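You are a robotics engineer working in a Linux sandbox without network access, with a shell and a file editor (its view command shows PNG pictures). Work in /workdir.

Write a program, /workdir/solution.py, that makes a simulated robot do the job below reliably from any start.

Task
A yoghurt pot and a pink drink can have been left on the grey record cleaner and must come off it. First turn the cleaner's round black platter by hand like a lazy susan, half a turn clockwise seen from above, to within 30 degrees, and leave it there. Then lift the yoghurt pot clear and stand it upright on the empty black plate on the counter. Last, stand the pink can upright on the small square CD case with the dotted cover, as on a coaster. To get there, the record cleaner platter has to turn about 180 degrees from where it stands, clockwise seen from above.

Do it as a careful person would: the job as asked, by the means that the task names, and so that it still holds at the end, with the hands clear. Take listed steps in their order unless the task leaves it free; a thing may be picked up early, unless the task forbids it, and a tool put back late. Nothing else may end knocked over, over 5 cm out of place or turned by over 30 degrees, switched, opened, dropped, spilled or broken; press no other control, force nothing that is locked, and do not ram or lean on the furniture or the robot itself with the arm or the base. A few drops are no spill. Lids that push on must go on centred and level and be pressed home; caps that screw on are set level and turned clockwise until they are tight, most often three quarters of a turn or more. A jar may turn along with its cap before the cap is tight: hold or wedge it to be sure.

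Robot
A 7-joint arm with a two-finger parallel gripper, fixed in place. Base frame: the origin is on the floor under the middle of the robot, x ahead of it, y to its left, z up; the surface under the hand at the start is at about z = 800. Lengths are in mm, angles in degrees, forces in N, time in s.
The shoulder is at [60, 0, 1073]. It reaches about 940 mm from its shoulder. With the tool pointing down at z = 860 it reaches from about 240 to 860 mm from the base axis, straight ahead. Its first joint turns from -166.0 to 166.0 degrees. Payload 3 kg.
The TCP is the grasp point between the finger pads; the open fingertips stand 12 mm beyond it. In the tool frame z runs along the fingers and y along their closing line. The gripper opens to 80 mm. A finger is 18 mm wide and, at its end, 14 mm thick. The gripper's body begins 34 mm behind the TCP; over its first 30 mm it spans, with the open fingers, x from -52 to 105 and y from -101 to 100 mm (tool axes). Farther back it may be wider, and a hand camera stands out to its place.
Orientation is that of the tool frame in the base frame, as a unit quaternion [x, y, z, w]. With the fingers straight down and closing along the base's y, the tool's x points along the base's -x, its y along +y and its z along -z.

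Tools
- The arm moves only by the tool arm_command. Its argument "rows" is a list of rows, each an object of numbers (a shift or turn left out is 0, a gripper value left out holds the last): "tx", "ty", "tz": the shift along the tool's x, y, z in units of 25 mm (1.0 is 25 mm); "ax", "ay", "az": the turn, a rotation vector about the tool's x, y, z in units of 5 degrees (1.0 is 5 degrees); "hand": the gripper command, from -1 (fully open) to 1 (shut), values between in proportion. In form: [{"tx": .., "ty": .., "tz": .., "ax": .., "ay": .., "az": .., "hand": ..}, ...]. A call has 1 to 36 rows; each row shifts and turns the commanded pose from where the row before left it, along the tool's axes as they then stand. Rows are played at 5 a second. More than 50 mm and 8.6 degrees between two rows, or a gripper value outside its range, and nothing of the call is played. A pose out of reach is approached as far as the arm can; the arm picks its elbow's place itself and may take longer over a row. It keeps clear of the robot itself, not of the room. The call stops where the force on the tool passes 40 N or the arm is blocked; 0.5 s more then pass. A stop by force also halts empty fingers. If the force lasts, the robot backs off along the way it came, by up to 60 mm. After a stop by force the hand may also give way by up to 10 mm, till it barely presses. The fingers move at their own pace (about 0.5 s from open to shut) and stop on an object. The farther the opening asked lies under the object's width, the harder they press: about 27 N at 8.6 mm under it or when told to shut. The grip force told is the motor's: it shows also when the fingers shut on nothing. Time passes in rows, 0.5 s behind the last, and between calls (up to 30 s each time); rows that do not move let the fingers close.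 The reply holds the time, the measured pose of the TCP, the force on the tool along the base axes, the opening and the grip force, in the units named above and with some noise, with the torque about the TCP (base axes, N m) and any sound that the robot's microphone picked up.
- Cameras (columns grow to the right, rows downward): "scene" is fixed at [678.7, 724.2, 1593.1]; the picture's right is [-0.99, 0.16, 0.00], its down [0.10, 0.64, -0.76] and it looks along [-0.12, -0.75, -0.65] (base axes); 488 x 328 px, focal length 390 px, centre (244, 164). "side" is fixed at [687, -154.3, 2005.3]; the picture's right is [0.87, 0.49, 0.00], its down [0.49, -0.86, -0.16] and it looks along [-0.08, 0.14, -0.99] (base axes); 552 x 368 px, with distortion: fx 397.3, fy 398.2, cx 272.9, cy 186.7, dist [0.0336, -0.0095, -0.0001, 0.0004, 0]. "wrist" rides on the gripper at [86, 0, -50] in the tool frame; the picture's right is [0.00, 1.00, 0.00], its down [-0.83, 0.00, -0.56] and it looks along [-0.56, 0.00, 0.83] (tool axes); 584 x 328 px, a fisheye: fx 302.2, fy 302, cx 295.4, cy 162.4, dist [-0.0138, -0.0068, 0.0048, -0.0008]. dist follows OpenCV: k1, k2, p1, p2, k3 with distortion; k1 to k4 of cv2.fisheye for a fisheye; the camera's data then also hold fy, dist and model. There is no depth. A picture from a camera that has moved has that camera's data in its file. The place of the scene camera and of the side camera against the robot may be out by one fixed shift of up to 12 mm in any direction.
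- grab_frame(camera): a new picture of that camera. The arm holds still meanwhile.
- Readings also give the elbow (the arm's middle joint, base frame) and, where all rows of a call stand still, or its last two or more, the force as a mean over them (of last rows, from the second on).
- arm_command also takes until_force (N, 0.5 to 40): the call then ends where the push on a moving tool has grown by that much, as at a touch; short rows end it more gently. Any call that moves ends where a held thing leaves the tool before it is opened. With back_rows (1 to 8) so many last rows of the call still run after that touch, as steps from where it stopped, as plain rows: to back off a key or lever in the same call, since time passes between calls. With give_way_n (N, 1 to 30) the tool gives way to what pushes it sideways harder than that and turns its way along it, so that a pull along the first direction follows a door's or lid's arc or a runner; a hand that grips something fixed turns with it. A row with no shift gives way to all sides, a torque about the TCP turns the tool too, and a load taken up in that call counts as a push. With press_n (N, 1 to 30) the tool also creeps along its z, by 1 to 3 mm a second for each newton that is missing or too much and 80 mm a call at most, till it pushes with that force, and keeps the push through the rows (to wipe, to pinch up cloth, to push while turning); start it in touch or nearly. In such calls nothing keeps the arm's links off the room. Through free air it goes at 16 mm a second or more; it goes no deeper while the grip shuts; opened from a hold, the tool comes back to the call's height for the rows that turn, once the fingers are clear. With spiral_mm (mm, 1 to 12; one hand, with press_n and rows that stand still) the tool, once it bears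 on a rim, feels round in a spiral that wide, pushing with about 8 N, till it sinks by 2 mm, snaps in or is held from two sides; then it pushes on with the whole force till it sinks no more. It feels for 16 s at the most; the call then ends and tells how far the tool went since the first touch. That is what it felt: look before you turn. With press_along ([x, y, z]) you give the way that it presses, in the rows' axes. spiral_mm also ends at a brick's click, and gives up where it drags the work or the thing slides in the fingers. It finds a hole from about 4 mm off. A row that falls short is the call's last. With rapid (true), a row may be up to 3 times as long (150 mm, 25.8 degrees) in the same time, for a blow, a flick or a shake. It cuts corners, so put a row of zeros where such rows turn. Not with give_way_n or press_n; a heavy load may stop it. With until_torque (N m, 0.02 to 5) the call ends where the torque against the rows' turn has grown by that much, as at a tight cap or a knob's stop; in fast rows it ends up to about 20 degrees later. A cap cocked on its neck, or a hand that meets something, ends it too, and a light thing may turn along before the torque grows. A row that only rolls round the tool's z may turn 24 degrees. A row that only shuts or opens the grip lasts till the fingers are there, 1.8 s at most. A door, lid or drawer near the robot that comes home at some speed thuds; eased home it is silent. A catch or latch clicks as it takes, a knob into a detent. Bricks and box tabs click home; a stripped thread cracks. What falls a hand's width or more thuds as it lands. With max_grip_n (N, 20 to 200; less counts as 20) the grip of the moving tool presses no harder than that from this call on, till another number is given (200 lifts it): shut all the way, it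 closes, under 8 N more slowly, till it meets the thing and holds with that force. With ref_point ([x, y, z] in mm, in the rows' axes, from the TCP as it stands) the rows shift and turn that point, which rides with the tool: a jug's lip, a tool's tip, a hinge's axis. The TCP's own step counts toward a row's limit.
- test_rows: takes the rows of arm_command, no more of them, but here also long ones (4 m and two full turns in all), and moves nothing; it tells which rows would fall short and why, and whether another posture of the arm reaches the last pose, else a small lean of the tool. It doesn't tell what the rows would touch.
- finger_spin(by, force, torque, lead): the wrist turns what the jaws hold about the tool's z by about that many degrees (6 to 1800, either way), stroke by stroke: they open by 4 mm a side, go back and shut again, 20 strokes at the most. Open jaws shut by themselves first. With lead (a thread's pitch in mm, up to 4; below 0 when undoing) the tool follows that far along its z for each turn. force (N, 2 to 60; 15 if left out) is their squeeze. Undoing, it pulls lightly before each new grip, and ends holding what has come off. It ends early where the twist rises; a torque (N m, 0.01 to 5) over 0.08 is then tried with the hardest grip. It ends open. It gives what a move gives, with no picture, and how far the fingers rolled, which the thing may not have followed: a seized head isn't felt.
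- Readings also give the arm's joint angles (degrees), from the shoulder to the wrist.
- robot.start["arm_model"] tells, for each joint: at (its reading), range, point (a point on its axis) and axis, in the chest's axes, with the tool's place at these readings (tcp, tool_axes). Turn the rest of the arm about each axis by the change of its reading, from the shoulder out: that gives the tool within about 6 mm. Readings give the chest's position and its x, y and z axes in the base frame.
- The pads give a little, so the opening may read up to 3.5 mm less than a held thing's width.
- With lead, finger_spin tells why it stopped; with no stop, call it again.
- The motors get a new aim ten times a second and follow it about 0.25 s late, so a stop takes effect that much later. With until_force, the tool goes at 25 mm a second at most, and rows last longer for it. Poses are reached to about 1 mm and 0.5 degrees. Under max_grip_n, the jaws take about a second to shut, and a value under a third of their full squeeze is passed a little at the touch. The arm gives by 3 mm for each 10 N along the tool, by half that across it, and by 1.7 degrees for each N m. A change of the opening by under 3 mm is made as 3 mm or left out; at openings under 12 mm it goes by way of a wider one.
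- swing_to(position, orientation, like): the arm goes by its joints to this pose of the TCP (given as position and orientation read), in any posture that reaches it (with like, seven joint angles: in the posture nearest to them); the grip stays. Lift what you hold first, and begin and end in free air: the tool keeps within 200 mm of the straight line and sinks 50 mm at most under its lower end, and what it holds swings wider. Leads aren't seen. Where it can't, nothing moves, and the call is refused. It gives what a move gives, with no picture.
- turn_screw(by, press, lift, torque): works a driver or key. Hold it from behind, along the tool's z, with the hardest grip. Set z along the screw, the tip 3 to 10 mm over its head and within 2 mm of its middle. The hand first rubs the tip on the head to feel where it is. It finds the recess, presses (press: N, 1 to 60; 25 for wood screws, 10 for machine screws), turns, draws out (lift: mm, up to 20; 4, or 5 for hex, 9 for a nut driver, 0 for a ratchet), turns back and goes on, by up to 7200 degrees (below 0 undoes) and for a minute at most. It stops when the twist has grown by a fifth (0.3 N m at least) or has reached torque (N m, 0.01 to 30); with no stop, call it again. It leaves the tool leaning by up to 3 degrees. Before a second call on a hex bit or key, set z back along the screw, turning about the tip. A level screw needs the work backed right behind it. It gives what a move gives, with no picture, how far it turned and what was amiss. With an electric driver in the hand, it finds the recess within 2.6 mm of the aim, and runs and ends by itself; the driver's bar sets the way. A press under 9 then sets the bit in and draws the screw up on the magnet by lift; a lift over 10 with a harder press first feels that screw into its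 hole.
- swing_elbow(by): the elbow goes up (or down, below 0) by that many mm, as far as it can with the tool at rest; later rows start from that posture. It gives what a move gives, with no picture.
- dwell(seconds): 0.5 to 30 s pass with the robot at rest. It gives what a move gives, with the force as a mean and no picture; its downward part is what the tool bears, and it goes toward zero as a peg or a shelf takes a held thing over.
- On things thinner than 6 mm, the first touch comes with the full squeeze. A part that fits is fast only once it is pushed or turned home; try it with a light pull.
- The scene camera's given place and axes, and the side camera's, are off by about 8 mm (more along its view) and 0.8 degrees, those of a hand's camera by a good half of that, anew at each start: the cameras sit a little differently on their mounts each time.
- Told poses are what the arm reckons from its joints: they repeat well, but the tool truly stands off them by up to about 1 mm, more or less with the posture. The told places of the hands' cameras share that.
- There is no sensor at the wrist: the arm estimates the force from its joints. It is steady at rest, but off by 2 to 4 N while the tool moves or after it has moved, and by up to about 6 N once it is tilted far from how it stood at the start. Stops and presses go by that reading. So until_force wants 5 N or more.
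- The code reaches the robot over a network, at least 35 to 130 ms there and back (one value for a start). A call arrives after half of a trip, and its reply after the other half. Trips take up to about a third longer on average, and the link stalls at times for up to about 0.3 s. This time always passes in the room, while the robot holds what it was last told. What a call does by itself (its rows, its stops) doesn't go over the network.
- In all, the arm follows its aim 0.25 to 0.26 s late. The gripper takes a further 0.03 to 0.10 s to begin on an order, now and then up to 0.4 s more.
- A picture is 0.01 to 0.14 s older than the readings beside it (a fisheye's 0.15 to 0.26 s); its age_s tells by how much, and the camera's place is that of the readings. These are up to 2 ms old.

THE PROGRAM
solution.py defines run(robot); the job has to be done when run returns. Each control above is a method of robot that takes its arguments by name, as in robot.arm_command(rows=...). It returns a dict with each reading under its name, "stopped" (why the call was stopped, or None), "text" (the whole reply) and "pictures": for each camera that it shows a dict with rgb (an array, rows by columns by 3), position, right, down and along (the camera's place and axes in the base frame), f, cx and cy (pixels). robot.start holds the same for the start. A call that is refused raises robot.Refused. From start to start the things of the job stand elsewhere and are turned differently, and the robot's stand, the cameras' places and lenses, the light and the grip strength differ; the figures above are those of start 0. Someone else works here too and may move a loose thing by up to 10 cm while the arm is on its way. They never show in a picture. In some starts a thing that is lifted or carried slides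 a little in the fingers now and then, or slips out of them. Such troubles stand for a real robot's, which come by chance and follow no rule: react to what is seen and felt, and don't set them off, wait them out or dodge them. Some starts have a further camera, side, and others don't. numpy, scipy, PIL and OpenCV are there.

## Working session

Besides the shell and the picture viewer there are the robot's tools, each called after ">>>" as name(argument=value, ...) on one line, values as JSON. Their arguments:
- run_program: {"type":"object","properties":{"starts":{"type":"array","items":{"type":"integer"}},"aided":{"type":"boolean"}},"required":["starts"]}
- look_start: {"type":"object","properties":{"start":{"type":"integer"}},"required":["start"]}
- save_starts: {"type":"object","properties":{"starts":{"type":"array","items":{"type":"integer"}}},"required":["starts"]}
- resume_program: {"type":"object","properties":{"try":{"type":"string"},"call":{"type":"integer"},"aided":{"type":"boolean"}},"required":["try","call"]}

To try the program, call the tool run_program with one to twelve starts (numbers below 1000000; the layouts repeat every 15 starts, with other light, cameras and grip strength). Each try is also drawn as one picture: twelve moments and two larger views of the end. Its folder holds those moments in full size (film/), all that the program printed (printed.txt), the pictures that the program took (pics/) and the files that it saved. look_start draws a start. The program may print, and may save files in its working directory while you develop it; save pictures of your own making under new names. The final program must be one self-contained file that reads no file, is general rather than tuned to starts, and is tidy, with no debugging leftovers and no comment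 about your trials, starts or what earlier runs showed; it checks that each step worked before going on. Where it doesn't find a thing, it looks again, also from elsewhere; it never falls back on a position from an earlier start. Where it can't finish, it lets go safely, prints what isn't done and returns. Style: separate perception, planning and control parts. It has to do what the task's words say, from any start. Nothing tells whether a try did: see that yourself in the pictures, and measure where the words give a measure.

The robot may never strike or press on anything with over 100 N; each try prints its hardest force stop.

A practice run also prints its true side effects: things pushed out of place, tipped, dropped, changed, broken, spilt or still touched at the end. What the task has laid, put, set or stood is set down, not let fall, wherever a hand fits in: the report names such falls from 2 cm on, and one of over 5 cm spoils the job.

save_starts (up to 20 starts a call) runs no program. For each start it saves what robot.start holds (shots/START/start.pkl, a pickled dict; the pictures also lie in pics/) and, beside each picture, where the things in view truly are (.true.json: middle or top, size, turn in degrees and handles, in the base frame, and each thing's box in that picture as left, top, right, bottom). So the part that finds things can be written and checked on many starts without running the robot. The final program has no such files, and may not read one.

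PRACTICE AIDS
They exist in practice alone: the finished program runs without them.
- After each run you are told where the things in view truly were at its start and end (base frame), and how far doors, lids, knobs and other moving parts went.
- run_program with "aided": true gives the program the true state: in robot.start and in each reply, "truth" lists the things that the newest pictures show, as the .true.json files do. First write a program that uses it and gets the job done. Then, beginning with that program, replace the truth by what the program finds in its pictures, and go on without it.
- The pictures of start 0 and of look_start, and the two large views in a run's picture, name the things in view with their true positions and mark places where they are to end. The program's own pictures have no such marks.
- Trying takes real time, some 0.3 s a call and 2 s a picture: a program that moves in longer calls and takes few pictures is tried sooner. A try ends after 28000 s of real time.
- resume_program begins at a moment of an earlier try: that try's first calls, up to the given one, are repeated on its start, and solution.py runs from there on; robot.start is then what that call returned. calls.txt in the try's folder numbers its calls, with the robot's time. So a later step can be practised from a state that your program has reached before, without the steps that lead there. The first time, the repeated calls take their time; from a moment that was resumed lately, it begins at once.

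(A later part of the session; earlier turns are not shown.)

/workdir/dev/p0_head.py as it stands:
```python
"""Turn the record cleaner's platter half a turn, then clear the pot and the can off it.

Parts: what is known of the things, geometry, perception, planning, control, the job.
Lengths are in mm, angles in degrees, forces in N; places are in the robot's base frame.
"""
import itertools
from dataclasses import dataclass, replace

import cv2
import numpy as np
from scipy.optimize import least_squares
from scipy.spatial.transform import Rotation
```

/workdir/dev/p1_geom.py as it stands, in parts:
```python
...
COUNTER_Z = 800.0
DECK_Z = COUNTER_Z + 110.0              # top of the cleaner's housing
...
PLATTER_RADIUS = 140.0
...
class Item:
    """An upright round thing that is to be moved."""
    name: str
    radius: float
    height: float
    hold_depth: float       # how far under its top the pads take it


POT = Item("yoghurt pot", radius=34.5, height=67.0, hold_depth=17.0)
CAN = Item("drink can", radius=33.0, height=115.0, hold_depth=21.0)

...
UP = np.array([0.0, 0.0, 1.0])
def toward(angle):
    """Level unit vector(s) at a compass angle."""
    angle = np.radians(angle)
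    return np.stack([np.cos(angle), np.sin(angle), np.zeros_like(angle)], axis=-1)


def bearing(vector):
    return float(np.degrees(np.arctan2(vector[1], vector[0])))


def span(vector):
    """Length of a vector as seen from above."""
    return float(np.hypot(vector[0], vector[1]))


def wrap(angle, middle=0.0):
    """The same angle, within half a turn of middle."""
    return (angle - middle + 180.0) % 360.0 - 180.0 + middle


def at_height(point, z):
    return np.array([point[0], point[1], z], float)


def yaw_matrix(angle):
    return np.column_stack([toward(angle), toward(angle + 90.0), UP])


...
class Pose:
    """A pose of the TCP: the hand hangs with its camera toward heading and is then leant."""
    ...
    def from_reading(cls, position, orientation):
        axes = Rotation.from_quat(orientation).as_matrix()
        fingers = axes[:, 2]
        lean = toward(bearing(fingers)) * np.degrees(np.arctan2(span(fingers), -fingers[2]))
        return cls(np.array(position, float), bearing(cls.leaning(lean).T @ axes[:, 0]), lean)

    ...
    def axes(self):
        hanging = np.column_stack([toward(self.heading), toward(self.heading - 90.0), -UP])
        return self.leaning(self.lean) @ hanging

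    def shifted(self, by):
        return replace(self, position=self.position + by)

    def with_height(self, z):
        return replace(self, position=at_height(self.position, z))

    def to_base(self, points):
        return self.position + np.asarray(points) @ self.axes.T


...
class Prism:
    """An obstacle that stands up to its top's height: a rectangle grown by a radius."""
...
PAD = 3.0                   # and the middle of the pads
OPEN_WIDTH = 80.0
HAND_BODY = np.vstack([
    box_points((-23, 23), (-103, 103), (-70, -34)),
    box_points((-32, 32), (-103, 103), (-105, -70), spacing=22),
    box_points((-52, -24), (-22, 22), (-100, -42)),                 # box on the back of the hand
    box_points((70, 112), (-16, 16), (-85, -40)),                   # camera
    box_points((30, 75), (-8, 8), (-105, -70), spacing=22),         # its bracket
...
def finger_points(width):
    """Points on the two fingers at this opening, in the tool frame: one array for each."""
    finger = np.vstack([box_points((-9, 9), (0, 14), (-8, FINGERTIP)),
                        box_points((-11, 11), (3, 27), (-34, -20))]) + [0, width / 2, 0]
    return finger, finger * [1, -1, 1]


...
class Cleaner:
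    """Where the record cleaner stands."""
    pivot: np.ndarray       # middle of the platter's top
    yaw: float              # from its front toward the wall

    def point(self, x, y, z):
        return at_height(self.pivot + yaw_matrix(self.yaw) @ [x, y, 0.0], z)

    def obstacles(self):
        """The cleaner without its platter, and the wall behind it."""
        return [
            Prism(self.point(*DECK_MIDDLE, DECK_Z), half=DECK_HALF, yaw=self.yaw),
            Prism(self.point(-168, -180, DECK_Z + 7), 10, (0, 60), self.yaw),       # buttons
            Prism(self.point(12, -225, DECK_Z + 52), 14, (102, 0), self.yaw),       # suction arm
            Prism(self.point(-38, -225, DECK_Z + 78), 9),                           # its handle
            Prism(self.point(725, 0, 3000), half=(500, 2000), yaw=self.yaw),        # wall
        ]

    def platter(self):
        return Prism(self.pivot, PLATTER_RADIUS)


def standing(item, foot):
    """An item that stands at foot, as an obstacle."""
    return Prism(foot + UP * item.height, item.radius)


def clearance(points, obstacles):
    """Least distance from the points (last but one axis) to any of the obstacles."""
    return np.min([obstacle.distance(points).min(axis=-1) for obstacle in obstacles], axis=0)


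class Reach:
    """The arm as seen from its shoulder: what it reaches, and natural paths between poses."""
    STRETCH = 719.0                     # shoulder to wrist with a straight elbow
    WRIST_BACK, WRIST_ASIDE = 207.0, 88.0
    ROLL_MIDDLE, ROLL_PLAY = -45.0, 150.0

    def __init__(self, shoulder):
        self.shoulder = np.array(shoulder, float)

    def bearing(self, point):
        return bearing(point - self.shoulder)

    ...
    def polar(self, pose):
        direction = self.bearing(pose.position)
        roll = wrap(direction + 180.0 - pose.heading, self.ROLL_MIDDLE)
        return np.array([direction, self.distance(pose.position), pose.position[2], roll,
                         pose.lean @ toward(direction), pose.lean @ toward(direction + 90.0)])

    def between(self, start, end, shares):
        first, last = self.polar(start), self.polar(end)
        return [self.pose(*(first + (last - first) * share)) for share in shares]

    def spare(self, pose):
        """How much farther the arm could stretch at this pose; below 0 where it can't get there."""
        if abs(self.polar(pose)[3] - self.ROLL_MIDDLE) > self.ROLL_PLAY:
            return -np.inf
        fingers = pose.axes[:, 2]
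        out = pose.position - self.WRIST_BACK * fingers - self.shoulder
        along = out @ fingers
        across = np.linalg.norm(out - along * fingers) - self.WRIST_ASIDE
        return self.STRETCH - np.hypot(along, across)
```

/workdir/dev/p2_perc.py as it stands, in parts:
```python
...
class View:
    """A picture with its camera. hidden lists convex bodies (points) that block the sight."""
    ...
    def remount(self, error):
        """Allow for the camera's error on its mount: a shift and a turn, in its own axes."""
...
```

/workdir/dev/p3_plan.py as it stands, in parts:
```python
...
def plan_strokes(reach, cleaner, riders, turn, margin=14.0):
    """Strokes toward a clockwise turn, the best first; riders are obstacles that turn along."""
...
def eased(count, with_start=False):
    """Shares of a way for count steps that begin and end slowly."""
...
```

```bash
cd /workdir; python3 - <<'E'
p=open('dev/p1_geom.py').read()
p=p.replace('''    hold_depth: float       # how far under its top the pads take it
''','''    hold_depth: float       # how far under its top the pads take it
    hold_width: float       # its width there
    tips: tuple             # leans of the hand that it can be held with, the best first
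''').replace('hold_depth=17.0)','hold_depth=17.0, hold_width=60.0,\n           tips=(0, -8, -15, -22, 15, 30))').replace('hold_depth=21.0)','hold_depth=21.0, hold_width=66.0,\n           tips=(45, 50, 38, 30, 15, 0, -15))')
p=p.replace('''    STRETCH = 719.0                     # shoulder to wrist with a straight elbow
''','''    STRETCH, FOLD = 719.0, 213.0        # shoulder to wrist, with the elbow straight and fully bent
''').replace('''"""How much farther the arm could stretch at this pose; below 0 where it can't get there."""''','''"""How far the arm is from its limits at this pose; below 0 where it can't get there."""''').replace('''        return self.STRETCH - np.hypot(along, across)
''','''        wrist = np.hypot(along, across)
        return min(self.STRETCH - wrist, wrist - self.FOLD)

    def tipped(self, point, roll, tip):
        """A hand at point with a level closing line; a tip above 0 lifts its camera's side."""
        heading = self.bearing(point) + 180.0 - roll
        return Pose(np.array(point, float), heading, toward(heading) * tip)
''')
p=p.replace('''OPEN_WIDTH = 80.0
''','''OPEN_WIDTH = 80.0
CAMERA_AT, CAMERA_ALONG = np.array([86.0, 0.0, -50.0]), np.array([-0.56, 0.0, 0.83])
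''')
p=p.replace('''def standing(item, foot):''','''def item_points(item, foot):
    """Points on the top and bottom rims of an upright item."""
    rim = foot + toward(np.arange(0.0, 360.0, 15.0)) * item.radius
    return np.vstack([rim, rim + UP * item.height])


def standing(item, foot):''')
open('dev/p1_geom.py','w').write(p)
p=open('dev/p3_plan.py').read()
p+='''def viewpoint(reach, target, roll, tip, distance):
    """A pose whose camera looks at target from that distance, drawn in as far as reach demands."""
    pose = reach.tipped(target, roll, tip)
    pose = pose.shifted(-pose.axes @ (CAMERA_AT + CAMERA_ALONG * distance))
    direction, radius, *rest = reach.polar(pose)
    radii = sorted(np.arange(260.0, 900.0, 5.0), key=lambda r: abs(r - radius))
    poses = (reach.pose(direction, r, *rest) for r in radii)
    return next((pose for pose in poses if reach.spare(pose) > 25), pose)


@dataclass(frozen=True)
class Hold:
    """How an upright item sits in the hand."""
    item: Item
    tip: float

    def pose(self, reach, foot, roll):
        """The hand's pose with the item's foot at foot."""
        pose = reach.tipped(foot + UP * (self.item.height - self.item.hold_depth), roll, self.tip)
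        return pose.shifted(-pose.axes[:, 2] * PAD)

    def foot(self, pose):
        return pose.to_base([0, 0, PAD]) - UP * (self.item.height - self.item.hold_depth)


ROLLS = np.arange(-195.0, 106.0, 15.0)
APPROACH = 55.0             # the last part of the way to an item, along the fingers


def rate_station(reach, pose, obstacles):
    """How good a pose is for taking or leaving an item; -inf where it is unsafe or too far."""
    spare = reach.spare(pose)
    if spare < 8:
        return -np.inf
    hand = pose.to_base(np.vstack([HAND_BODY, *finger_points(OPEN_WIDTH)]))
    way = np.vstack([hand - pose.axes[:, 2] * back for back in (0, APPROACH / 2, APPROACH)])
    gap = clearance(way, obstacles)
    return 2 * min(gap, 22.0) + 0.5 * min(spare, 40.0) if gap > 3 else -np.inf


def plan_set_down(reach, hold, goal, obstacles, roll_now):
    """The best (merit, pose) for standing the held item on goal, or as near as reach allows."""
    inward = -toward(reach.bearing(goal))
    for short in (0.0, 5.0, 10.0, 16.0, 22.0, 28.0):
        poses = [hold.pose(reach, goal + inward * short, roll) for roll in ROLLS]
        merits = [rate_station(reach, pose, obstacles) - 0.05 * abs(roll - roll_now) - 2 * short
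                  for pose, roll in zip(poses, ROLLS)]
        if np.isfinite(max(merits)):
            return max(merits), poses[int(np.argmax(merits))]
    return -np.inf, None


def plan_grasps(reach, item, foot, goal, obstacles):
    """(Hold, pose) pairs that take the item at foot and can bring it to goal, the best first."""
    found = []
    for rank, tip in enumerate(item.tips):
        hold = Hold(item, tip)
        natural_roll = -180.0 if tip > 0 else 0.0
        onward, _ = plan_set_down(reach, hold, goal, obstacles, natural_roll)
        for roll in ROLLS:
            pose = hold.pose(reach, foot, roll)
            merit = rate_station(reach, pose, obstacles) + onward
            if np.isfinite(merit):
                found.append((merit - 3 * rank - 0.1 * abs(roll - natural_roll), hold, pose))
    return [(hold, pose) for _, hold, pose in sorted(found, key=lambda entry: -entry[0])]


def travel_height(reach, start, end, obstacles, hold=None, margin=25.0):
    """The least height of the TCP at which the hand and its load get from start to end."""
    hand = np.vstack([HAND_BODY, *finger_points(OPEN_WIDTH)])
    z = max(start.position[2], end.position[2])
    way = reach.between(start.with_height(z), end.with_height(z), np.linspace(0, 1, 25))
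    points = np.vstack([pose.to_base(hand) for pose in way])
    if hold:
        points = np.vstack([points] + [item_points(hold.item, hold.foot(pose)) for pose in way])
    for rise in np.arange(0.0, 300.0, 10.0):
        if clearance(points + UP * rise, obstacles) >= margin:
            return z + rise
    return None


'''
open('dev/p3_plan.py','w').write(p)
E
cat > dev/p4_ctrl.py <<'E'
# ----------------------------------------------------------------------------------------------
# Control
# ----------------------------------------------------------------------------------------------

class Setback(Exception):
    """A step did not go as planned."""


class Arm:
    """Moves the hand along poses and keeps the newest readings."""
    ROWS_PER_CALL = 36

    def __init__(self, robot):
        self.robot = robot
        self.reading = robot.start
        shoulder = np.add(robot.start["chest position"], robot.start["arm_model"]["point"][1])
        self.reach = Reach(shoulder)
        self.hand = -1.0

    @property
    def pose(self):
        return Pose.from_reading(self.reading["position"], self.reading["orientation"])

    @property
    def roll(self):
        return self.reach.polar(self.pose)[3]

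    @property
    def width(self):
        return self.reading["grip_width"]

    def rows(self, poses):
        rows, last = [], self.pose
        for pose in poses:
            shift = (pose.position - last.position) @ last.axes / 25.0
            turn = Rotation.from_matrix(last.axes.T @ pose.axes).as_rotvec(degrees=True) / 5.0
            values = [*shift.tolist(), *turn.tolist(), self.hand]
            rows.append(dict(zip(("tx", "ty", "tz", "ax", "ay", "az", "hand"), values)))
            last = pose
        return rows

    def play(self, poses, **options):
        """Run through the poses, one a row; returns why the arm stopped early, or None."""
        rows = self.rows(poses)
        for first in range(0, len(rows), self.ROWS_PER_CALL):
            self.reading = self.robot.arm_command(rows=rows[first:first + self.ROWS_PER_CALL],
                                                  **options)
            if self.reading["stopped"]:
                return self.reading["stopped"]
        return None

    def path(self, start, end, step, turn):
        """Poses from start to end, at most step and turn apart."""
        probes = self.reach.between(start, end, np.linspace(0, 1, 9))
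        rate = max(max(np.linalg.norm(b.position - a.position) / step,
                       np.degrees(Rotation.from_matrix(a.axes.T @ b.axes).magnitude()) / turn)
                   for a, b in zip(probes, probes[1:]))
        if rate < 0.005:
            return [end]
        return self.reach.between(start, end, eased(int(np.ceil(rate * 8)) + 3))

    def move(self, *waypoints, step=42.0, turn=7.5):
        """Go through free air by way of these poses, and come to rest."""
        poses = []
        for start, end in zip((self.pose,) + waypoints, waypoints):
            poses += self.path(start, end, step, turn)
        stopped = self.play(poses + poses[-1:])
        if stopped:
            raise Setback(f"the arm was stopped ({stopped})")
        if np.linalg.norm(self.pose.position - poses[-1].position) > 8:
            raise Setback("the arm did not get to where it was sent")

    def feel(self, end, step=2.0, force=6.0):
        """Creep straight toward a pose; tells whether the hand touched something on the way."""
        start = self.pose.position
        count = max(1, int(np.ceil(np.linalg.norm(end.position - start) / step)))
        way = [replace(end, position=start + (end.position - start) * share)
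               for share in np.arange(1, count + 1) / count]
        stopped = self.play(way, until_force=force)
        if stopped and "as much as was asked" not in stopped:
            raise Setback(f"the arm was stopped ({stopped})")
        return bool(stopped)

    def touch_down(self, end, expected_z):
        """Sink toward a pose till something bears; a touch well above expected_z is tried twice."""
        touched_at = np.inf
        while self.feel(end):
            z = self.pose.position[2]
            if z < expected_z + 2.0 or z > touched_at - 1.0:
                return True
            touched_at = z
        return False

    def grip(self, width):
        self.hand = float(np.clip(1.0 - 2.0 * width / OPEN_WIDTH, -1.0, 1.0))
        self.reading = self.robot.arm_command(rows=[{"hand": self.hand}] * 3)


class Eyes:
    """Takes pictures, and allows for the hand camera's error on its mount."""

    def __init__(self, robot, arm):
        self.robot, self.arm = robot, arm
        self.mount_error = np.zeros(6)
        self.fixed_cameras = [name for name in robot.start["pictures"] if name != "wrist"]

    def hand_view(self, picture, hold=None):
        pose = self.arm.pose
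        hidden = [pose.to_base(finger) for finger in finger_points(self.arm.width)]
        if hold:
            hidden.append(item_points(hold.item, hold.foot(pose)))
        return View(picture, hidden).remount(self.mount_error)

    def at_start(self):
        pictures = self.robot.start["pictures"]
        return [self.hand_view(pictures["wrist"])] + [View(pictures[c]) for c in self.fixed_cameras]

    def look(self, hold=None):
        return self.hand_view(self.robot.grab_frame(camera="wrist")["pictures"]["wrist"], hold)

    def from_afar(self):
        """New views of the fixed cameras, one by one; they place things only roughly."""
        for name in self.fixed_cameras:
            yield View(self.robot.grab_frame(camera=name)["pictures"][name])

    def calibrate(self, views):
        """Find the mount's error from these views and correct them; tells whether that worked."""
        error, agreeing = mount_error(views)
        if agreeing < 60:
            return False
        self.mount_error = error
        for view in views:
            view.remount(error)
        return True


E
cat > dev/p5_job.py <<'E'
# ----------------------------------------------------------------------------------------------
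# The job
# ----------------------------------------------------------------------------------------------

HALF_TURN = 180.0
NEARBY = 140.0              # how far from its last place a thing is looked for first
SIGHT_ITEM = {POT: sight_pot, CAN: sight_can}
SIGHT_GOAL = {POT: sight_plate, CAN: sight_case}
GOAL_NAME = {POT: "black plate", CAN: "CD case"}
GOAL_PLAY = {POT: 35.0, CAN: 30.0}      # how far off the goal's middle an item stands wholly on it


def best_sighting(sight, views, near, within):
    """The most believable sighting in these views, or None."""
    sightings = [sight(view, near, within) for view in views]
    return max((s for s in sightings if s.belief >= 1), key=lambda s: s.belief, default=None)


def turn_between(before, after, expected):
    """How far the platter went clockwise, by the riders' offsets from its middle.

    A rider may have been moved by someone, so riders are trusted where they agree with each other,
    and otherwise the one that is nearest to what the hand did.
    """
    def turn(old, new):
        return wrap(bearing(old) - bearing(new), expected)

    kept = [item for item in before if item in after
            and abs(span(before[item]) - span(after[item])) < 8]
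    if len(kept) == 2:
        old, new = before[CAN] - before[POT], after[CAN] - after[POT]
        together = turn(old, new)
        if all(span(yaw_matrix(-together) @ before[item] - after[item]) < 10 for item in kept):
            return together
    turns = [turn(before[item], after[item]) for item in kept if span(before[item]) > 25]
    return min(turns, key=lambda angle: abs(angle - expected), default=expected)


class Job:
    def __init__(self, robot):
        self.robot = robot
        self.arm = Arm(robot)
        self.reach = self.arm.reach
        self.eyes = Eyes(robot, self.arm)
        self.cleaner = None
        self.feet = {}          # where each item stands
        self.goals = {}         # where each item is to stand
        self.hold = None
        self.turned = 0.0

    # Getting about

    def obstacles(self, but=None):
        around = [Prism(at_height(self.reach.shoulder, COUNTER_Z), 2000.0)]
        if self.cleaner:
            around += self.cleaner.obstacles() + [self.cleaner.platter()]
        return around + [standing(item, foot) for item, foot in self.feet.items() if item != but]

    def go(self, end):
        """Bring the hand to a pose: up, across above everything, and down."""
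        start = self.arm.pose
        clutter = Prism(at_height(self.reach.shoulder, DECK_Z), 2000.0)
        z = travel_height(self.reach, start, end, self.obstacles() + [clutter], self.hold)
        if z is None:
            raise Setback("there is no clear way for the hand")
        pace = {"step": 32.0, "turn": 6.0} if self.hold else {}
        self.arm.move(start.with_height(z), end.with_height(z), end, **pace)

    def view_of(self, target, roll, tip, distance):
        self.go(viewpoint(self.reach, target, roll, tip, distance))
        return self.eyes.look(self.hold)

    def sweep(self, middle, offsets):
        """Views over the counter, from high up and in these directions from middle."""
        for offset in offsets:
            self.go(self.reach.pose(middle + offset, 480.0, 1240.0, lean_out=-10.0))
            yield self.eyes.look()

    # Finding things

    def search(self, sight, near, what):
        """Look for a thing all over the counter: with the fixed cameras, then with the hand's."""
        middle = self.reach.bearing(near)
        for view in itertools.chain(self.eyes.from_afar(), self.sweep(middle, (0, 40, -40, -75))):
            found = best_sighting(sight, [view], near, 700.0)
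            if found:
                return found
        raise Setback(f"the {what} was not found")

    def survey(self):
        """Find the cleaner, calibrate the hand's camera and find the two goals."""
        views = self.eyes.at_start()
        found = (best_sighting(sight_cleaner, views, self.reach.shoulder, 1000.0)
                 or self.search(sight_cleaner, self.arm.pose.position, "record cleaner"))
        self.cleaner = cleaner = Cleaner(found.position, found.yaw)
        hand_views = [views[0]]
        rounds = [[(cleaner.point(-280, -80, COUNTER_Z), 0, 12, 520),
                   (cleaner.point(-60, 0, DECK_Z), -60, 8, 400),
                   (cleaner.point(-120, 60, DECK_Z), -120, 18, 400),
                   (cleaner.point(-100, -430, COUNTER_Z), -180, 34, 470),
                   (cleaner.pivot, -180, 34, 360)],
                  [(cleaner.point(-120, -160, DECK_Z), -180, 40, 280),
                   (cleaner.point(-120, -160, DECK_Z), -90, 10, 300),
                   (cleaner.point(-120, 0, DECK_Z), 0, 0, 330),
                   (cleaner.pivot, -170, 30, 340)]]
        for stations in rounds:
            hand_views += [self.view_of(*station) for station in stations]
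            if self.eyes.calibrate(hand_views):
                break
        else:
            raise Setback("the hand's camera could not be calibrated")
        self.note_platter(hand_views[-1], refit=True)
        for item, near in ((POT, cleaner.point(-300, -100, 0)), (CAN, cleaner.point(0, -500, 0))):
            found = (best_sighting(SIGHT_GOAL[item], hand_views[1:], near, 330.0)
                     or self.search(SIGHT_GOAL[item], near, GOAL_NAME[item]))
            self.goals[item] = found.position

    def note_platter(self, view, refit=False):
        """Update the cleaner's and the items' places from a view; returns the items it shows."""
        found = best_sighting(sight_cleaner, [view], self.cleaner.pivot, NEARBY)
        if found and (refit or span(found.position - self.cleaner.pivot) > 15):
            self.cleaner = Cleaner(found.position, found.yaw)
        seen = []
        for item in (POT, CAN):
            found = best_sighting(SIGHT_ITEM[item], [view], self.cleaner.pivot, PLATTER_RADIUS)
            if found:
                self.feet[item] = found.position
                seen.append(item)
        return seen

    def riders(self):
        """Look at the platter till both items are seen; returns their offsets from its middle."""
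        seen = []
        side = 75.0 if self.arm.roll > 0 else -90.0
        for roll, tip in ((side, 14), (-180, 34), (-side * 0.8, 14)):
            seen += self.note_platter(self.view_of(self.cleaner.pivot, roll, tip, 360.0))
            if len(set(seen)) == 2:
                break
        return {item: self.feet[item] - self.cleaner.pivot for item in seen}

    # Turning the platter

    def turn_platter(self):
        self.arm.grip(0.0)
        before = self.riders()
        for _ in range(10):
            if abs(HALF_TURN - self.turned) <= 8:
                break
            riders = [standing(item, foot) for item, foot in self.feet.items()]
            stroke = next(plan_strokes(self.reach, self.cleaner, riders, HALF_TURN - self.turned),
                          None)
            if stroke is None:
                break
            driven = self.drag(stroke)
            after = self.riders()
            self.turned += turn_between(before, after, driven)
            before = after
        self.arm.grip(OPEN_WIDTH)
        if abs(HALF_TURN - self.turned) > 22:
            raise Setback(f"the platter has turned by {self.turned:.0f} degrees")

    def drag(self, stroke):
        """Press the fingertips on the platter and draw it along; returns the hand's turn."""
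        first = stroke.poses[0]
        self.go(first.shifted(UP * 230))
        self.arm.move(first.shifted(UP * 12))
        if not self.arm.touch_down(first.shifted(-UP * 8), first.position[2]):
            raise Setback("the fingers did not meet the platter")
        level = UP * (self.arm.pose.position[2] - first.position[2])
        self.arm.play([pose.shifted(level) for pose in [first] + stroke.poses], press_n=8.0)
        pivot = self.cleaner.pivot
        driven = bearing(first.position - pivot) - bearing(self.arm.pose.position - pivot)
        self.arm.move(self.arm.pose.shifted(UP * 15), step=8.0)
        return wrap(driven, stroke.turn / 2)

    # Moving an item

    def pick(self, item):
        foot = self.feet[item]
        grasps = plan_grasps(self.reach, item, foot, self.goals[item], self.obstacles(but=item))
        if not grasps:
            raise Setback(f"the {item.name} can't be reached")
        hold, pose = grasps[0]
        roll = self.reach.polar(pose)[3]
        self.go(pose.shifted(UP * 70 - pose.axes[:, 2] * APPROACH))
        for _ in range(2):
            found = best_sighting(SIGHT_ITEM[item], [self.eyes.look()], foot, NEARBY)
            if not found:
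                raise Setback(f"the {item.name} is not where it was")
            self.feet[item] = found.position
            if span(found.position - foot) > 8:
                raise Setback(f"the {item.name} has been moved")
            pose = hold.pose(self.reach, found.position, roll)
            self.arm.move(pose.shifted(-pose.axes[:, 2] * APPROACH))
        if self.arm.feel(pose, step=5.0, force=8.0):
            raise Setback(f"the fingers met something on the way to the {item.name}")
        self.arm.grip(0.0)
        if abs(self.arm.width - item.hold_width) > 9:
            raise Setback(f"the fingers did not get the {item.name}")
        self.hold = hold
        del self.feet[item]
        self.arm.move(self.arm.pose.shifted(UP * 25), step=10.0)

    def put(self):
        hold, item = self.hold, self.hold.item
        for back, rise in ((130.0, 130.0), (90.0, 70.0)) if hold.tip > 20 else ((0, 130), (0, 40)):
            _, pose = plan_set_down(self.reach, hold, self.goals[item], self.obstacles(),
                                    self.arm.roll)
            target = pose.shifted(UP * rise - toward(pose.heading) * back)
            if rise > 100:
                self.go(target)
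            else:
                self.arm.move(target, step=25.0)
            found = best_sighting(SIGHT_GOAL[item], [self.eyes.look(hold)], self.goals[item], NEARBY)
            if found:
                self.goals[item] = found.position
        _, pose = plan_set_down(self.reach, hold, self.goals[item], self.obstacles(), self.arm.roll)
        self.arm.move(pose.shifted(UP * 40), pose.shifted(UP * 25), step=25.0)
        self.eyes.look(hold)
        if not self.arm.touch_down(pose.shifted(-UP * 6), pose.position[2]):
            raise Setback("no touch")
        self.feet[item] = at_height(hold.foot(self.arm.pose), self.goals[item][2])
        self.arm.grip(OPEN_WIDTH)
        self.hold = None
        self.arm.move(self.arm.pose.shifted(-pose.axes[:, 2] * APPROACH), step=15.0)
        self.arm.move(self.arm.pose.shifted(UP * 90))
        view = self.eyes.look()
        best_sighting(SIGHT_ITEM[item], [view], self.feet[item], NEARBY)
        best_sighting(SIGHT_GOAL[item], [view], self.goals[item], NEARBY)


def run(robot):
    job = Job(robot)
    try:
        job.survey()
        job.turn_platter()
        for item in (POT, CAN):
            for _ in range(3):
                try:
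                    job.pick(item)
                    break
                except Setback as setback:
                    print(setback)
            job.put()
    except Setback as setback:
        print(setback)
E
cat > dev/harness.py <<'E'


# ---- development harness ----
import pickle, traceback
_run, _best = run, best_sighting
_LOG, _T = [], {}
_NAMES = {'sight_pot': 'yoghurt pot', 'sight_can': 'drink can', 'sight_plate': 'side plate', 'sight_case': 'compact disc case', 'sight_cleaner': 'record cleaner platter'}
_out = open('trace.txt', 'w')
def _p(*a): print(*a, file=_out, flush=True)
def _truth(rep):
    for t in rep.get('truth') or []:
        old = _T.get(t['name'])
        if old and t['name'] in _NAMES.values() and (np.abs(np.subtract(old['centre'], t['centre'])).max() > 2 or abs(old.get('tilt', 0) - t.get('tilt', 0)) > 2):
            _p('      TRUE', t['name'], old['centre'], '->', t['centre'], 'tilt', t.get('tilt'))
        if old and 'platter' in t['name'] and abs(old['now'] - t['now']) > .5: _p('      TRUE platter', t['now'])
        _T[t['name']] = t
def best_sighting(sight, views, near, within):
    ss = [sight(v, near, within) for v in views]; t = _T.get(_NAMES.get(sight.__name__))
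    _p('   ', sight.__name__, ' | '.join(f"{s.belief:.2f} {np.round(s.position).tolist()}" + (f" err {np.round((s.position - t['centre'])[:2], 1).tolist()}" if t else '') for s in ss))
    return max((s for s in ss if s.belief >= 1), key=lambda s: s.belief, default=None)
class _Spy:
    def __init__(s, r):
        s.r, s.start, s.Refused, s.last, s.n = r, r.start, r.Refused, r.start, 0; _truth(r.start); _LOG.append(dict(r.start))
    def __getattr__(s, name):
        def call(**kw):
            rep = getattr(s.r, name)(**kw); s.n += 1
            if name == 'grab_frame':
                _p(s.n, 'look', kw['camera']); _truth(rep)
                _LOG.append({**rep, **{k: s.last[k] for k in ('position', 'orientation', 'grip_width')}, 'call': s.n, 'known': dict(_T)})
            elif 'time' in rep:
                s.last = rep
                _p(s.n, name[:3], len(kw.get('rows', [])), {k: v for k, v in kw.items() if k != 'rows'} or '', 't', rep['time'], rep['position'], 'F', rep['force'], 'w', rep['grip_width'], 'q', np.round(rep['joint angles']).astype(int).tolist(), (rep['stopped'] or '').replace('the force on the tool changed by as much as was asked','TOUCH').split('; the commanded')[0][:150], [l for l in rep['text'].split('\n') if 'sound' in l or 'heard' in l] or '')
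            return rep
        return call
_tb, _me = turn_between, mount_error
def turn_between(b, a, e):
    r = _tb(b, a, e); _p('    turn', round(e, 1), '->', round(r, 1)); return r
def mount_error(v):
    r = _me(v); _p('    mount', np.round(r[0], 2), r[1]); return r
def run(robot):
    try: _run(_Spy(robot))
    finally: pickle.dump(_LOG, open('log.pkl', 'wb'))
E
cat > build.sh <<'E'
cd /workdir; cat dev/p0_head.py dev/p1_geom.py dev/p2_perc.py dev/p3_plan.py dev/p4_ctrl.py dev/p5_job.py > solution.py
[ "$1" = dev ] && cat dev/harness.py >> solution.py
python3 -c "import runpy; runpy.run_path('solution.py')"
E
bash build.sh dev
```

```text
(no output)
```

>>> run_program(starts=[9], aided=true)

```text
start 9: the program ran to its end; ended at 49 s after 18 calls; force stops 0; side effects: none; picture: runs/006_start9/film.png
truly, at the start (base frame, mm): record cleaner platter middle [338.0, 748.0, 924.0], turned to -0.0 degrees (shut 0.0, open 360.0); yoghurt pot middle [378.0, 745.0, 966.0], turned 58.0 degrees; side plate middle [158.0, 411.0, 810.0], turned 111.0 degrees; drink can middle [288.0, 672.0, 989.0], turned 155.0 degrees; compact disc case middle [816.0, 225.0, 805.0], turned 100.0 degrees; disc polisher crank middle [500.0, 266.0, 850.0], turned to 0.0 degrees (shut 0.0, open 360.0)
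truly, at the end (base frame, mm): record cleaner platter middle [338.0, 748.0, 924.0], turned to 9.6 degrees (shut 0.0, open 360.0); yoghurt pot middle [377.0, 739.0, 966.0], turned 48.0 degrees; side plate middle [158.0, 411.0, 810.0], turned 111.0 degrees; drink can middle [276.0, 682.0, 989.0], turned 146.0 degrees; compact disc case middle [816.0, 225.0, 805.0], turned 100.0 degrees; record cleaner velvet lips middle [471.0, 563.0, 935.0], slid to -0.0 (shut 0.0, open 4.0); record cleaner suction arm middle [516.0, 608.0, 948.0], turned to 0.0 degrees (shut 0.0, open 50.0); record cleaner middle [361.0, 700.0, 867.0], turned -45.0 degrees; record cleaner vacuum button middle [304.0, 544.0, 913.0], slid to -0.0 (shut 0.0, open 2.0); record cleaner fluid button middle [332.0, 516.0, 913.0], slid to -0.0 (shut 0.0, open 2.0); record cleaner turn button middle [361.0, 488.0, 913.0], slid to -0.0 (shut 0.0, open 2.0); record cleaner plug middle [586.0, 855.0, 940.0], turned -45.0 degrees; record cleaner cord middle [554.0, 843.0, 836.0]; disc polisher lid middle [586.0, 360.0, 842.0], turned to -0.0 degrees (shut 0.0, open 105.0); disc polisher middle [552.0, 325.0, 820.0], turned -45.0 degrees; disc polisher crank middle [500.0, 266.0, 850.0], turned to 0.0 degrees (shut 0.0, open 360.0)
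truly, parts that move: record cleaner platter turns from 0 (shut) to 360 (open) degrees: -0 at the start, -0 to 9.6 on the way, 9.6 at the end; disc polisher crank turns from 0 (shut) to 360 (open) degrees: 0 at the start, 0 to 0 on the way, 0 at the end; record cleaner fluid button slides from 0 (shut) to 2 (open) mm: -0 at the start, -0 to -0 on the way, -0 at the end; record cleaner vacuum button slides from 0 (shut) to 2 (open) mm: -0 at the start, -0 to -0 on the way, -0 at the end; record cleaner turn button slides from 0 (shut) to 2 (open) mm: -0 at the start, -0 to -0 on the way, -0 at the end; record cleaner power button slides from 0 (shut) to 2 (open) mm: -0 at the start, -0 to -0 on the way, -0 at the end; record cleaner velvet lips slides from 0 (shut) to 4 (open) mm: -0 at the start, -0 to -0 on the way, -0 at the end; record cleaner suction arm turns from 0 (shut) to 50 (open) degrees: 0 at the start, 0 to 0 on the way, 0 at the end
the arm did not get to where it was sent
```

```bash
cd /workdir && ls && ls runs && wc -l dev/p*.py dev/harness.py && cat runs/006_start9/trace.txt | cut -c1-400
```

```text
build.sh
dev
mont.py
pics
runs
shots
solution.py
start0
trace.txt
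v
002_start0
003_start0
004_start0
004_start3
004_start7
005_start0
006_start9
   13 dev/p0_head.py
  232 dev/p1_geom.py
  333 dev/p2_perc.py
  149 dev/p3_plan.py
  136 dev/p4_ctrl.py
  246 dev/p5_job.py
   42 dev/harness.py
 1151 total
    sight_cleaner 0.31 [339.0, -351.0, 932.0] err [0.6, -1099.0] | 1.45 [319.0, 759.0, 932.0] err [-19.1, 11.5] | 1.50 [331.0, 733.0, 932.0] err [-7.4, -14.5]
1 arm 20  t 5.2 [157.2, 362.0, 1216.4] F [-0.8, 1.9, -0.4] w 80.0 q [37, -30, 29, 120, 11, 98, -13]  
2 look wrist
3 arm 17  t 9.3 [349.9, 609.8, 1207.2] F [-1.2, 1.0, 0.1] w 80.0 q [46, 31, 34, 58, -24, 99, -58]  
4 look wrist
5 arm 18  t 13.6 [244.0, 700.7, 1221.2] F [1.1, 1.5, -1.3] w 80.0 q [55, 34, 41, 58, -38, 89, -110]  
6 look wrist
7 arm 22  t 18.6 [529.6, 334.1, 1181.4] F [2.4, 0.3, 0.5] w 80.0 q [9, -15, 25, 129, 12, 30, -189]  
8 look wrist
9 arm 21  t 23.5 [316.4, 694.6, 1203.6] F [2.0, -1.3, -2.4] w 80.0 q [34, 19, 41, 92, -19, 41, -169]  
10 look wrist
    mount [ 1.37  2.7  -3.03 -0.08 -0.37 -0.42] 120
    sight_cleaner 1.28 [340.0, 747.0, 932.0] err [2.1, -1.0]
    sight_pot 1.64 [380.0, 745.0, 932.0] err [1.7, -0.4]
    sight_can 1.16 [289.0, 672.0, 932.0] err [0.9, -0.0]
    sight_plate 1.57 [161.0, 411.0, 806.0] err [2.7, 0.1] | 1.30 [160.0, 409.0, 806.0] err [2.2, -1.9] | 1.39 [160.0, 408.0, 806.0] err [2.2, -2.9] | 0.57 [299.0, 490.0, 806.0] err [140.7, 78.9] | 0.74 [162.0, 408.0, 806.0] err [3.9, -2.6]
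    sight_case 1.19 [821.0, 222.0, 810.0] err [5.4, -2.8] | 0.40 [627.0, 685.0, 810.0] err [-189.0, 459.8] | 0.55 [584.0, 107.0, 810.0] err [-231.8, -117.5] | 1.28 [818.0, 221.0, 810.0] err [1.8, -4.1] | 1.18 [823.0, 214.0, 810.0] err [6.5, -10.7]
11 arm 3  t 30.8 [316.4, 694.5, 1203.6] F [1.9, -1.2, -2.4] w 0.0 q [34, 19, 41, 92, -19, 41, -169]  
12 arm 22  t 35.8 [347.6, 637.4, 1201.8] F [0.1, 1.7, -0.2] w 0.0 q [55, 31, 24, 58, -26, 94, -85]  
13 look wrist
    sight_cleaner 1.15 [341.0, 748.0, 932.0] err [2.9, -0.3]
    sight_pot 1.63 [378.0, 746.0, 932.0] err [0.5, 1.4]
    sight_can 1.27 [287.0, 673.0, 932.0] err [-1.1, 0.7]
14 arm 12  t 39.4 [433.7, 664.4, 1175.6] F [-0.4, -0.3, -0.1] w 0.0 q [46, 40, 27, 51, -16, 82, -93]  
15 arm 10  t 41.9 [432.8, 663.8, 957.5] F [0.1, 1.4, -0.6] w 0.0 q [42, 42, 25, 80, -19, 52, -90]  
16 arm 10 {'until_force': 6.0} t 44.4 [433.7, 664.3, 946.6] F [1.5, 0.7, 0.6] w 0.0 q [42, 43, 25, 80, -19, 51, -89] stopped in row 9: TOUCH 
17 arm 9 {'press_n': 8.0} t 46.7 [420.0, 650.3, 946.8] F [2.1, 2.1, 11.5] w 0.0 q [42, 39, 24, 86, -18, 48, -79]  
18 arm 6  t 48.5 [418.4, 650.0, 953.7] F [0.7, 1.4, -1.2] w 0.0 q [42, 39, 24, 86, -17, 49, -79]  
```

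```bash
cd /workdir && cat dev/p0_head.py dev/p1_geom.py
```

```text
"""Turn the record cleaner's platter half a turn, then clear the pot and the can off it.

Parts: what is known of the things, geometry, perception, planning, control, the job.
Lengths are in mm, angles in degrees, forces in N; places are in the robot's base frame.
"""
import itertools
from dataclasses import dataclass, replace

import cv2
import numpy as np
from scipy.optimize import least_squares
from scipy.spatial.transform import Rotation

# ----------------------------------------------------------------------------------------------
# What is known of the things
# ----------------------------------------------------------------------------------------------

COUNTER_Z = 800.0
DECK_Z = COUNTER_Z + 110.0              # top of the cleaner's housing
PLATTER_Z = COUNTER_Z + 132.0
PLATTER_RADIUS = 140.0
# The housing, from the platter's middle: x toward the wall, y to the left as seen from the front.
DECK_MIDDLE, DECK_HALF = (-18.0, -50.0), (185.0, 220.0)
PLATE_RADIUS, PLATE_RIM_Z, PLATE_WELL_Z = 99.0, COUNTER_Z + 20.0, COUNTER_Z + 6.0
CASE_HALF, CASE_Z = (71.0, 62.5), COUNTER_Z + 10.0


@dataclass(frozen=True)
class Item:
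    """An upright round thing that is to be moved."""
    name: str
    radius: float
    height: float
    hold_depth: float       # how far under its top the pads take it
    hold_width: float       # its width there
    tips: tuple             # leans of the hand that it can be held with, the best first


POT = Item("yoghurt pot", radius=34.5, height=67.0, hold_depth=17.0, hold_width=60.0,
           tips=(0, -8, -15, -22, 15, 30))
CAN = Item("drink can", radius=33.0, height=115.0, hold_depth=21.0, hold_width=66.0,
           tips=(45, 50, 38, 30, 15, 0, -15))


# ----------------------------------------------------------------------------------------------
# Geometry
# ----------------------------------------------------------------------------------------------

UP = np.array([0.0, 0.0, 1.0])


def toward(angle):
    """Level unit vector(s) at a compass angle."""
    angle = np.radians(angle)
    return np.stack([np.cos(angle), np.sin(angle), np.zeros_like(angle)], axis=-1)


def bearing(vector):
    return float(np.degrees(np.arctan2(vector[1], vector[0])))


def span(vector):
    """Length of a vector as seen from above."""
    return float(np.hypot(vector[0], vector[1]))


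def wrap(angle, middle=0.0):
    """The same angle, within half a turn of middle."""
    return (angle - middle + 180.0) % 360.0 - 180.0 + middle


def at_height(point, z):
    return np.array([point[0], point[1], z], float)


def yaw_matrix(angle):
    return np.column_stack([toward(angle), toward(angle + 90.0), UP])


@dataclass(frozen=True)
class Pose:
    """A pose of the TCP: the hand hangs with its camera toward heading and is then leant."""
    position: np.ndarray
    heading: float
    lean: np.ndarray        # level vector along which the fingers swing out; its length in degrees

    @classmethod
    def from_reading(cls, position, orientation):
        axes = Rotation.from_quat(orientation).as_matrix()
        fingers = axes[:, 2]
        lean = toward(bearing(fingers)) * np.degrees(np.arctan2(span(fingers), -fingers[2]))
        return cls(np.array(position, float), bearing(cls.leaning(lean).T @ axes[:, 0]), lean)

    @staticmethod
    def leaning(lean):
        return Rotation.from_rotvec([lean[1], -lean[0], 0.0], degrees=True).as_matrix()

    @property
    def axes(self):
        hanging = np.column_stack([toward(self.heading), toward(self.heading - 90.0), -UP])
        return self.leaning(self.lean) @ hanging

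    def shifted(self, by):
        return replace(self, position=self.position + by)

    def with_height(self, z):
        return replace(self, position=at_height(self.position, z))

    def to_base(self, points):
        return self.position + np.asarray(points) @ self.axes.T


@dataclass(frozen=True)
class Prism:
    """An obstacle that stands up to its top's height: a rectangle grown by a radius."""
    top: np.ndarray
    radius: float = 0.0
    half: tuple = (0.0, 0.0)
    yaw: float = 0.0

    def distance(self, points):
        local = (points - self.top) @ yaw_matrix(self.yaw)
        over = np.abs(local[..., :2]) - self.half
        aside = np.hypot(*np.moveaxis(np.maximum(over, 0), -1, 0)) - self.radius
        aside += np.minimum(over.max(axis=-1), 0)
        above = local[..., 2]
        outside = np.hypot(np.maximum(aside, 0), np.maximum(above, 0))
        return outside + np.minimum(np.maximum(aside, above), 0)


def box_points(x, y, z, spacing=15.0):
    """Points all over the faces of a box, given its ranges."""
    ticks = [np.linspace(a, b, int(np.ceil(abs(b - a) / spacing)) + 1) for a, b in (x, y, z)]
    grid = np.stack(np.meshgrid(*ticks), axis=-1).reshape(-1, 3)
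    return grid[((grid == grid.min(axis=0)) | (grid == grid.max(axis=0))).any(axis=1)]


FINGERTIP = 12.0            # how far the fingertips stand beyond the TCP
PAD = 3.0                   # and the middle of the pads
OPEN_WIDTH = 80.0
CAMERA_AT, CAMERA_ALONG = np.array([86.0, 0.0, -50.0]), np.array([-0.56, 0.0, 0.83])
HAND_BODY = np.vstack([
    box_points((-23, 23), (-103, 103), (-70, -34)),
    box_points((-32, 32), (-103, 103), (-105, -70), spacing=22),
    box_points((-52, -24), (-22, 22), (-100, -42)),                 # box on the back of the hand
    box_points((70, 112), (-16, 16), (-85, -40)),                   # camera
    box_points((30, 75), (-8, 8), (-105, -70), spacing=22),         # its bracket
    box_points((-46, 46), (-46, 46), (-175, -105), spacing=24),     # wrist
])


def finger_points(width):
    """Points on the two fingers at this opening, in the tool frame: one array for each."""
    finger = np.vstack([box_points((-9, 9), (0, 14), (-8, FINGERTIP)),
                        box_points((-11, 11), (3, 27), (-34, -20))]) + [0, width / 2, 0]
    return finger, finger * [1, -1, 1]


@dataclass(frozen=True)
class Cleaner:
    """Where the record cleaner stands."""
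    pivot: np.ndarray       # middle of the platter's top
    yaw: float              # from its front toward the wall

    def point(self, x, y, z):
        return at_height(self.pivot + yaw_matrix(self.yaw) @ [x, y, 0.0], z)

    def obstacles(self):
        """The cleaner without its platter, and the wall behind it."""
        return [
            Prism(self.point(*DECK_MIDDLE, DECK_Z), half=DECK_HALF, yaw=self.yaw),
            Prism(self.point(-168, -180, DECK_Z + 7), 10, (0, 60), self.yaw),       # buttons
            Prism(self.point(12, -225, DECK_Z + 52), 14, (102, 0), self.yaw),       # suction arm
            Prism(self.point(-38, -225, DECK_Z + 78), 9),                           # its handle
            Prism(self.point(725, 0, 3000), half=(500, 2000), yaw=self.yaw),        # wall
        ]

    def platter(self):
        return Prism(self.pivot, PLATTER_RADIUS)


def item_points(item, foot):
    """Points on the top and bottom rims of an upright item."""
    rim = foot + toward(np.arange(0.0, 360.0, 15.0)) * item.radius
    return np.vstack([rim, rim + UP * item.height])


def standing(item, foot):
    """An item that stands at foot, as an obstacle."""
    return Prism(foot + UP * item.height, item.radius)


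def clearance(points, obstacles):
    """Least distance from the points (last but one axis) to any of the obstacles."""
    return np.min([obstacle.distance(points).min(axis=-1) for obstacle in obstacles], axis=0)


class Reach:
    """The arm as seen from its shoulder: what it reaches, and natural paths between poses."""
    STRETCH, FOLD = 719.0, 213.0        # shoulder to wrist, with the elbow straight and fully bent
    WRIST_BACK, WRIST_ASIDE = 207.0, 88.0
    ROLL_MIDDLE, ROLL_PLAY = -45.0, 150.0

    def __init__(self, shoulder):
        self.shoulder = np.array(shoulder, float)

    def bearing(self, point):
        return bearing(point - self.shoulder)

    def distance(self, point):
        return span(point - self.shoulder)

    def pose(self, direction, distance, z, roll=0.0, lean_out=0.0, lean_left=0.0):
        """A pose by polar coordinates; at roll 0 the camera is on the robot's side of the hand."""
        position = at_height(self.shoulder + toward(direction) * distance, z)
        lean = toward(direction) * lean_out + toward(direction + 90.0) * lean_left
        return Pose(position, direction + 180.0 - roll, lean)

    def polar(self, pose):
        direction = self.bearing(pose.position)
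        roll = wrap(direction + 180.0 - pose.heading, self.ROLL_MIDDLE)
        return np.array([direction, self.distance(pose.position), pose.position[2], roll,
                         pose.lean @ toward(direction), pose.lean @ toward(direction + 90.0)])

    def between(self, start, end, shares):
        first, last = self.polar(start), self.polar(end)
        return [self.pose(*(first + (last - first) * share)) for share in shares]

    def spare(self, pose):
        """How far the arm is from its limits at this pose; below 0 where it can't get there."""
        if abs(self.polar(pose)[3] - self.ROLL_MIDDLE) > self.ROLL_PLAY:
            return -np.inf
        fingers = pose.axes[:, 2]
        out = pose.position - self.WRIST_BACK * fingers - self.shoulder
        along = out @ fingers
        across = np.linalg.norm(out - along * fingers) - self.WRIST_ASIDE
        wrist = np.hypot(along, across)
        return min(self.STRETCH - wrist, wrist - self.FOLD)

    def tipped(self, point, roll, tip):
        """A hand at point with a level closing line; a tip above 0 lifts its camera's side."""
        heading = self.bearing(point) + 180.0 - roll
        return Pose(np.array(point, float), heading, toward(heading) * tip)
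```

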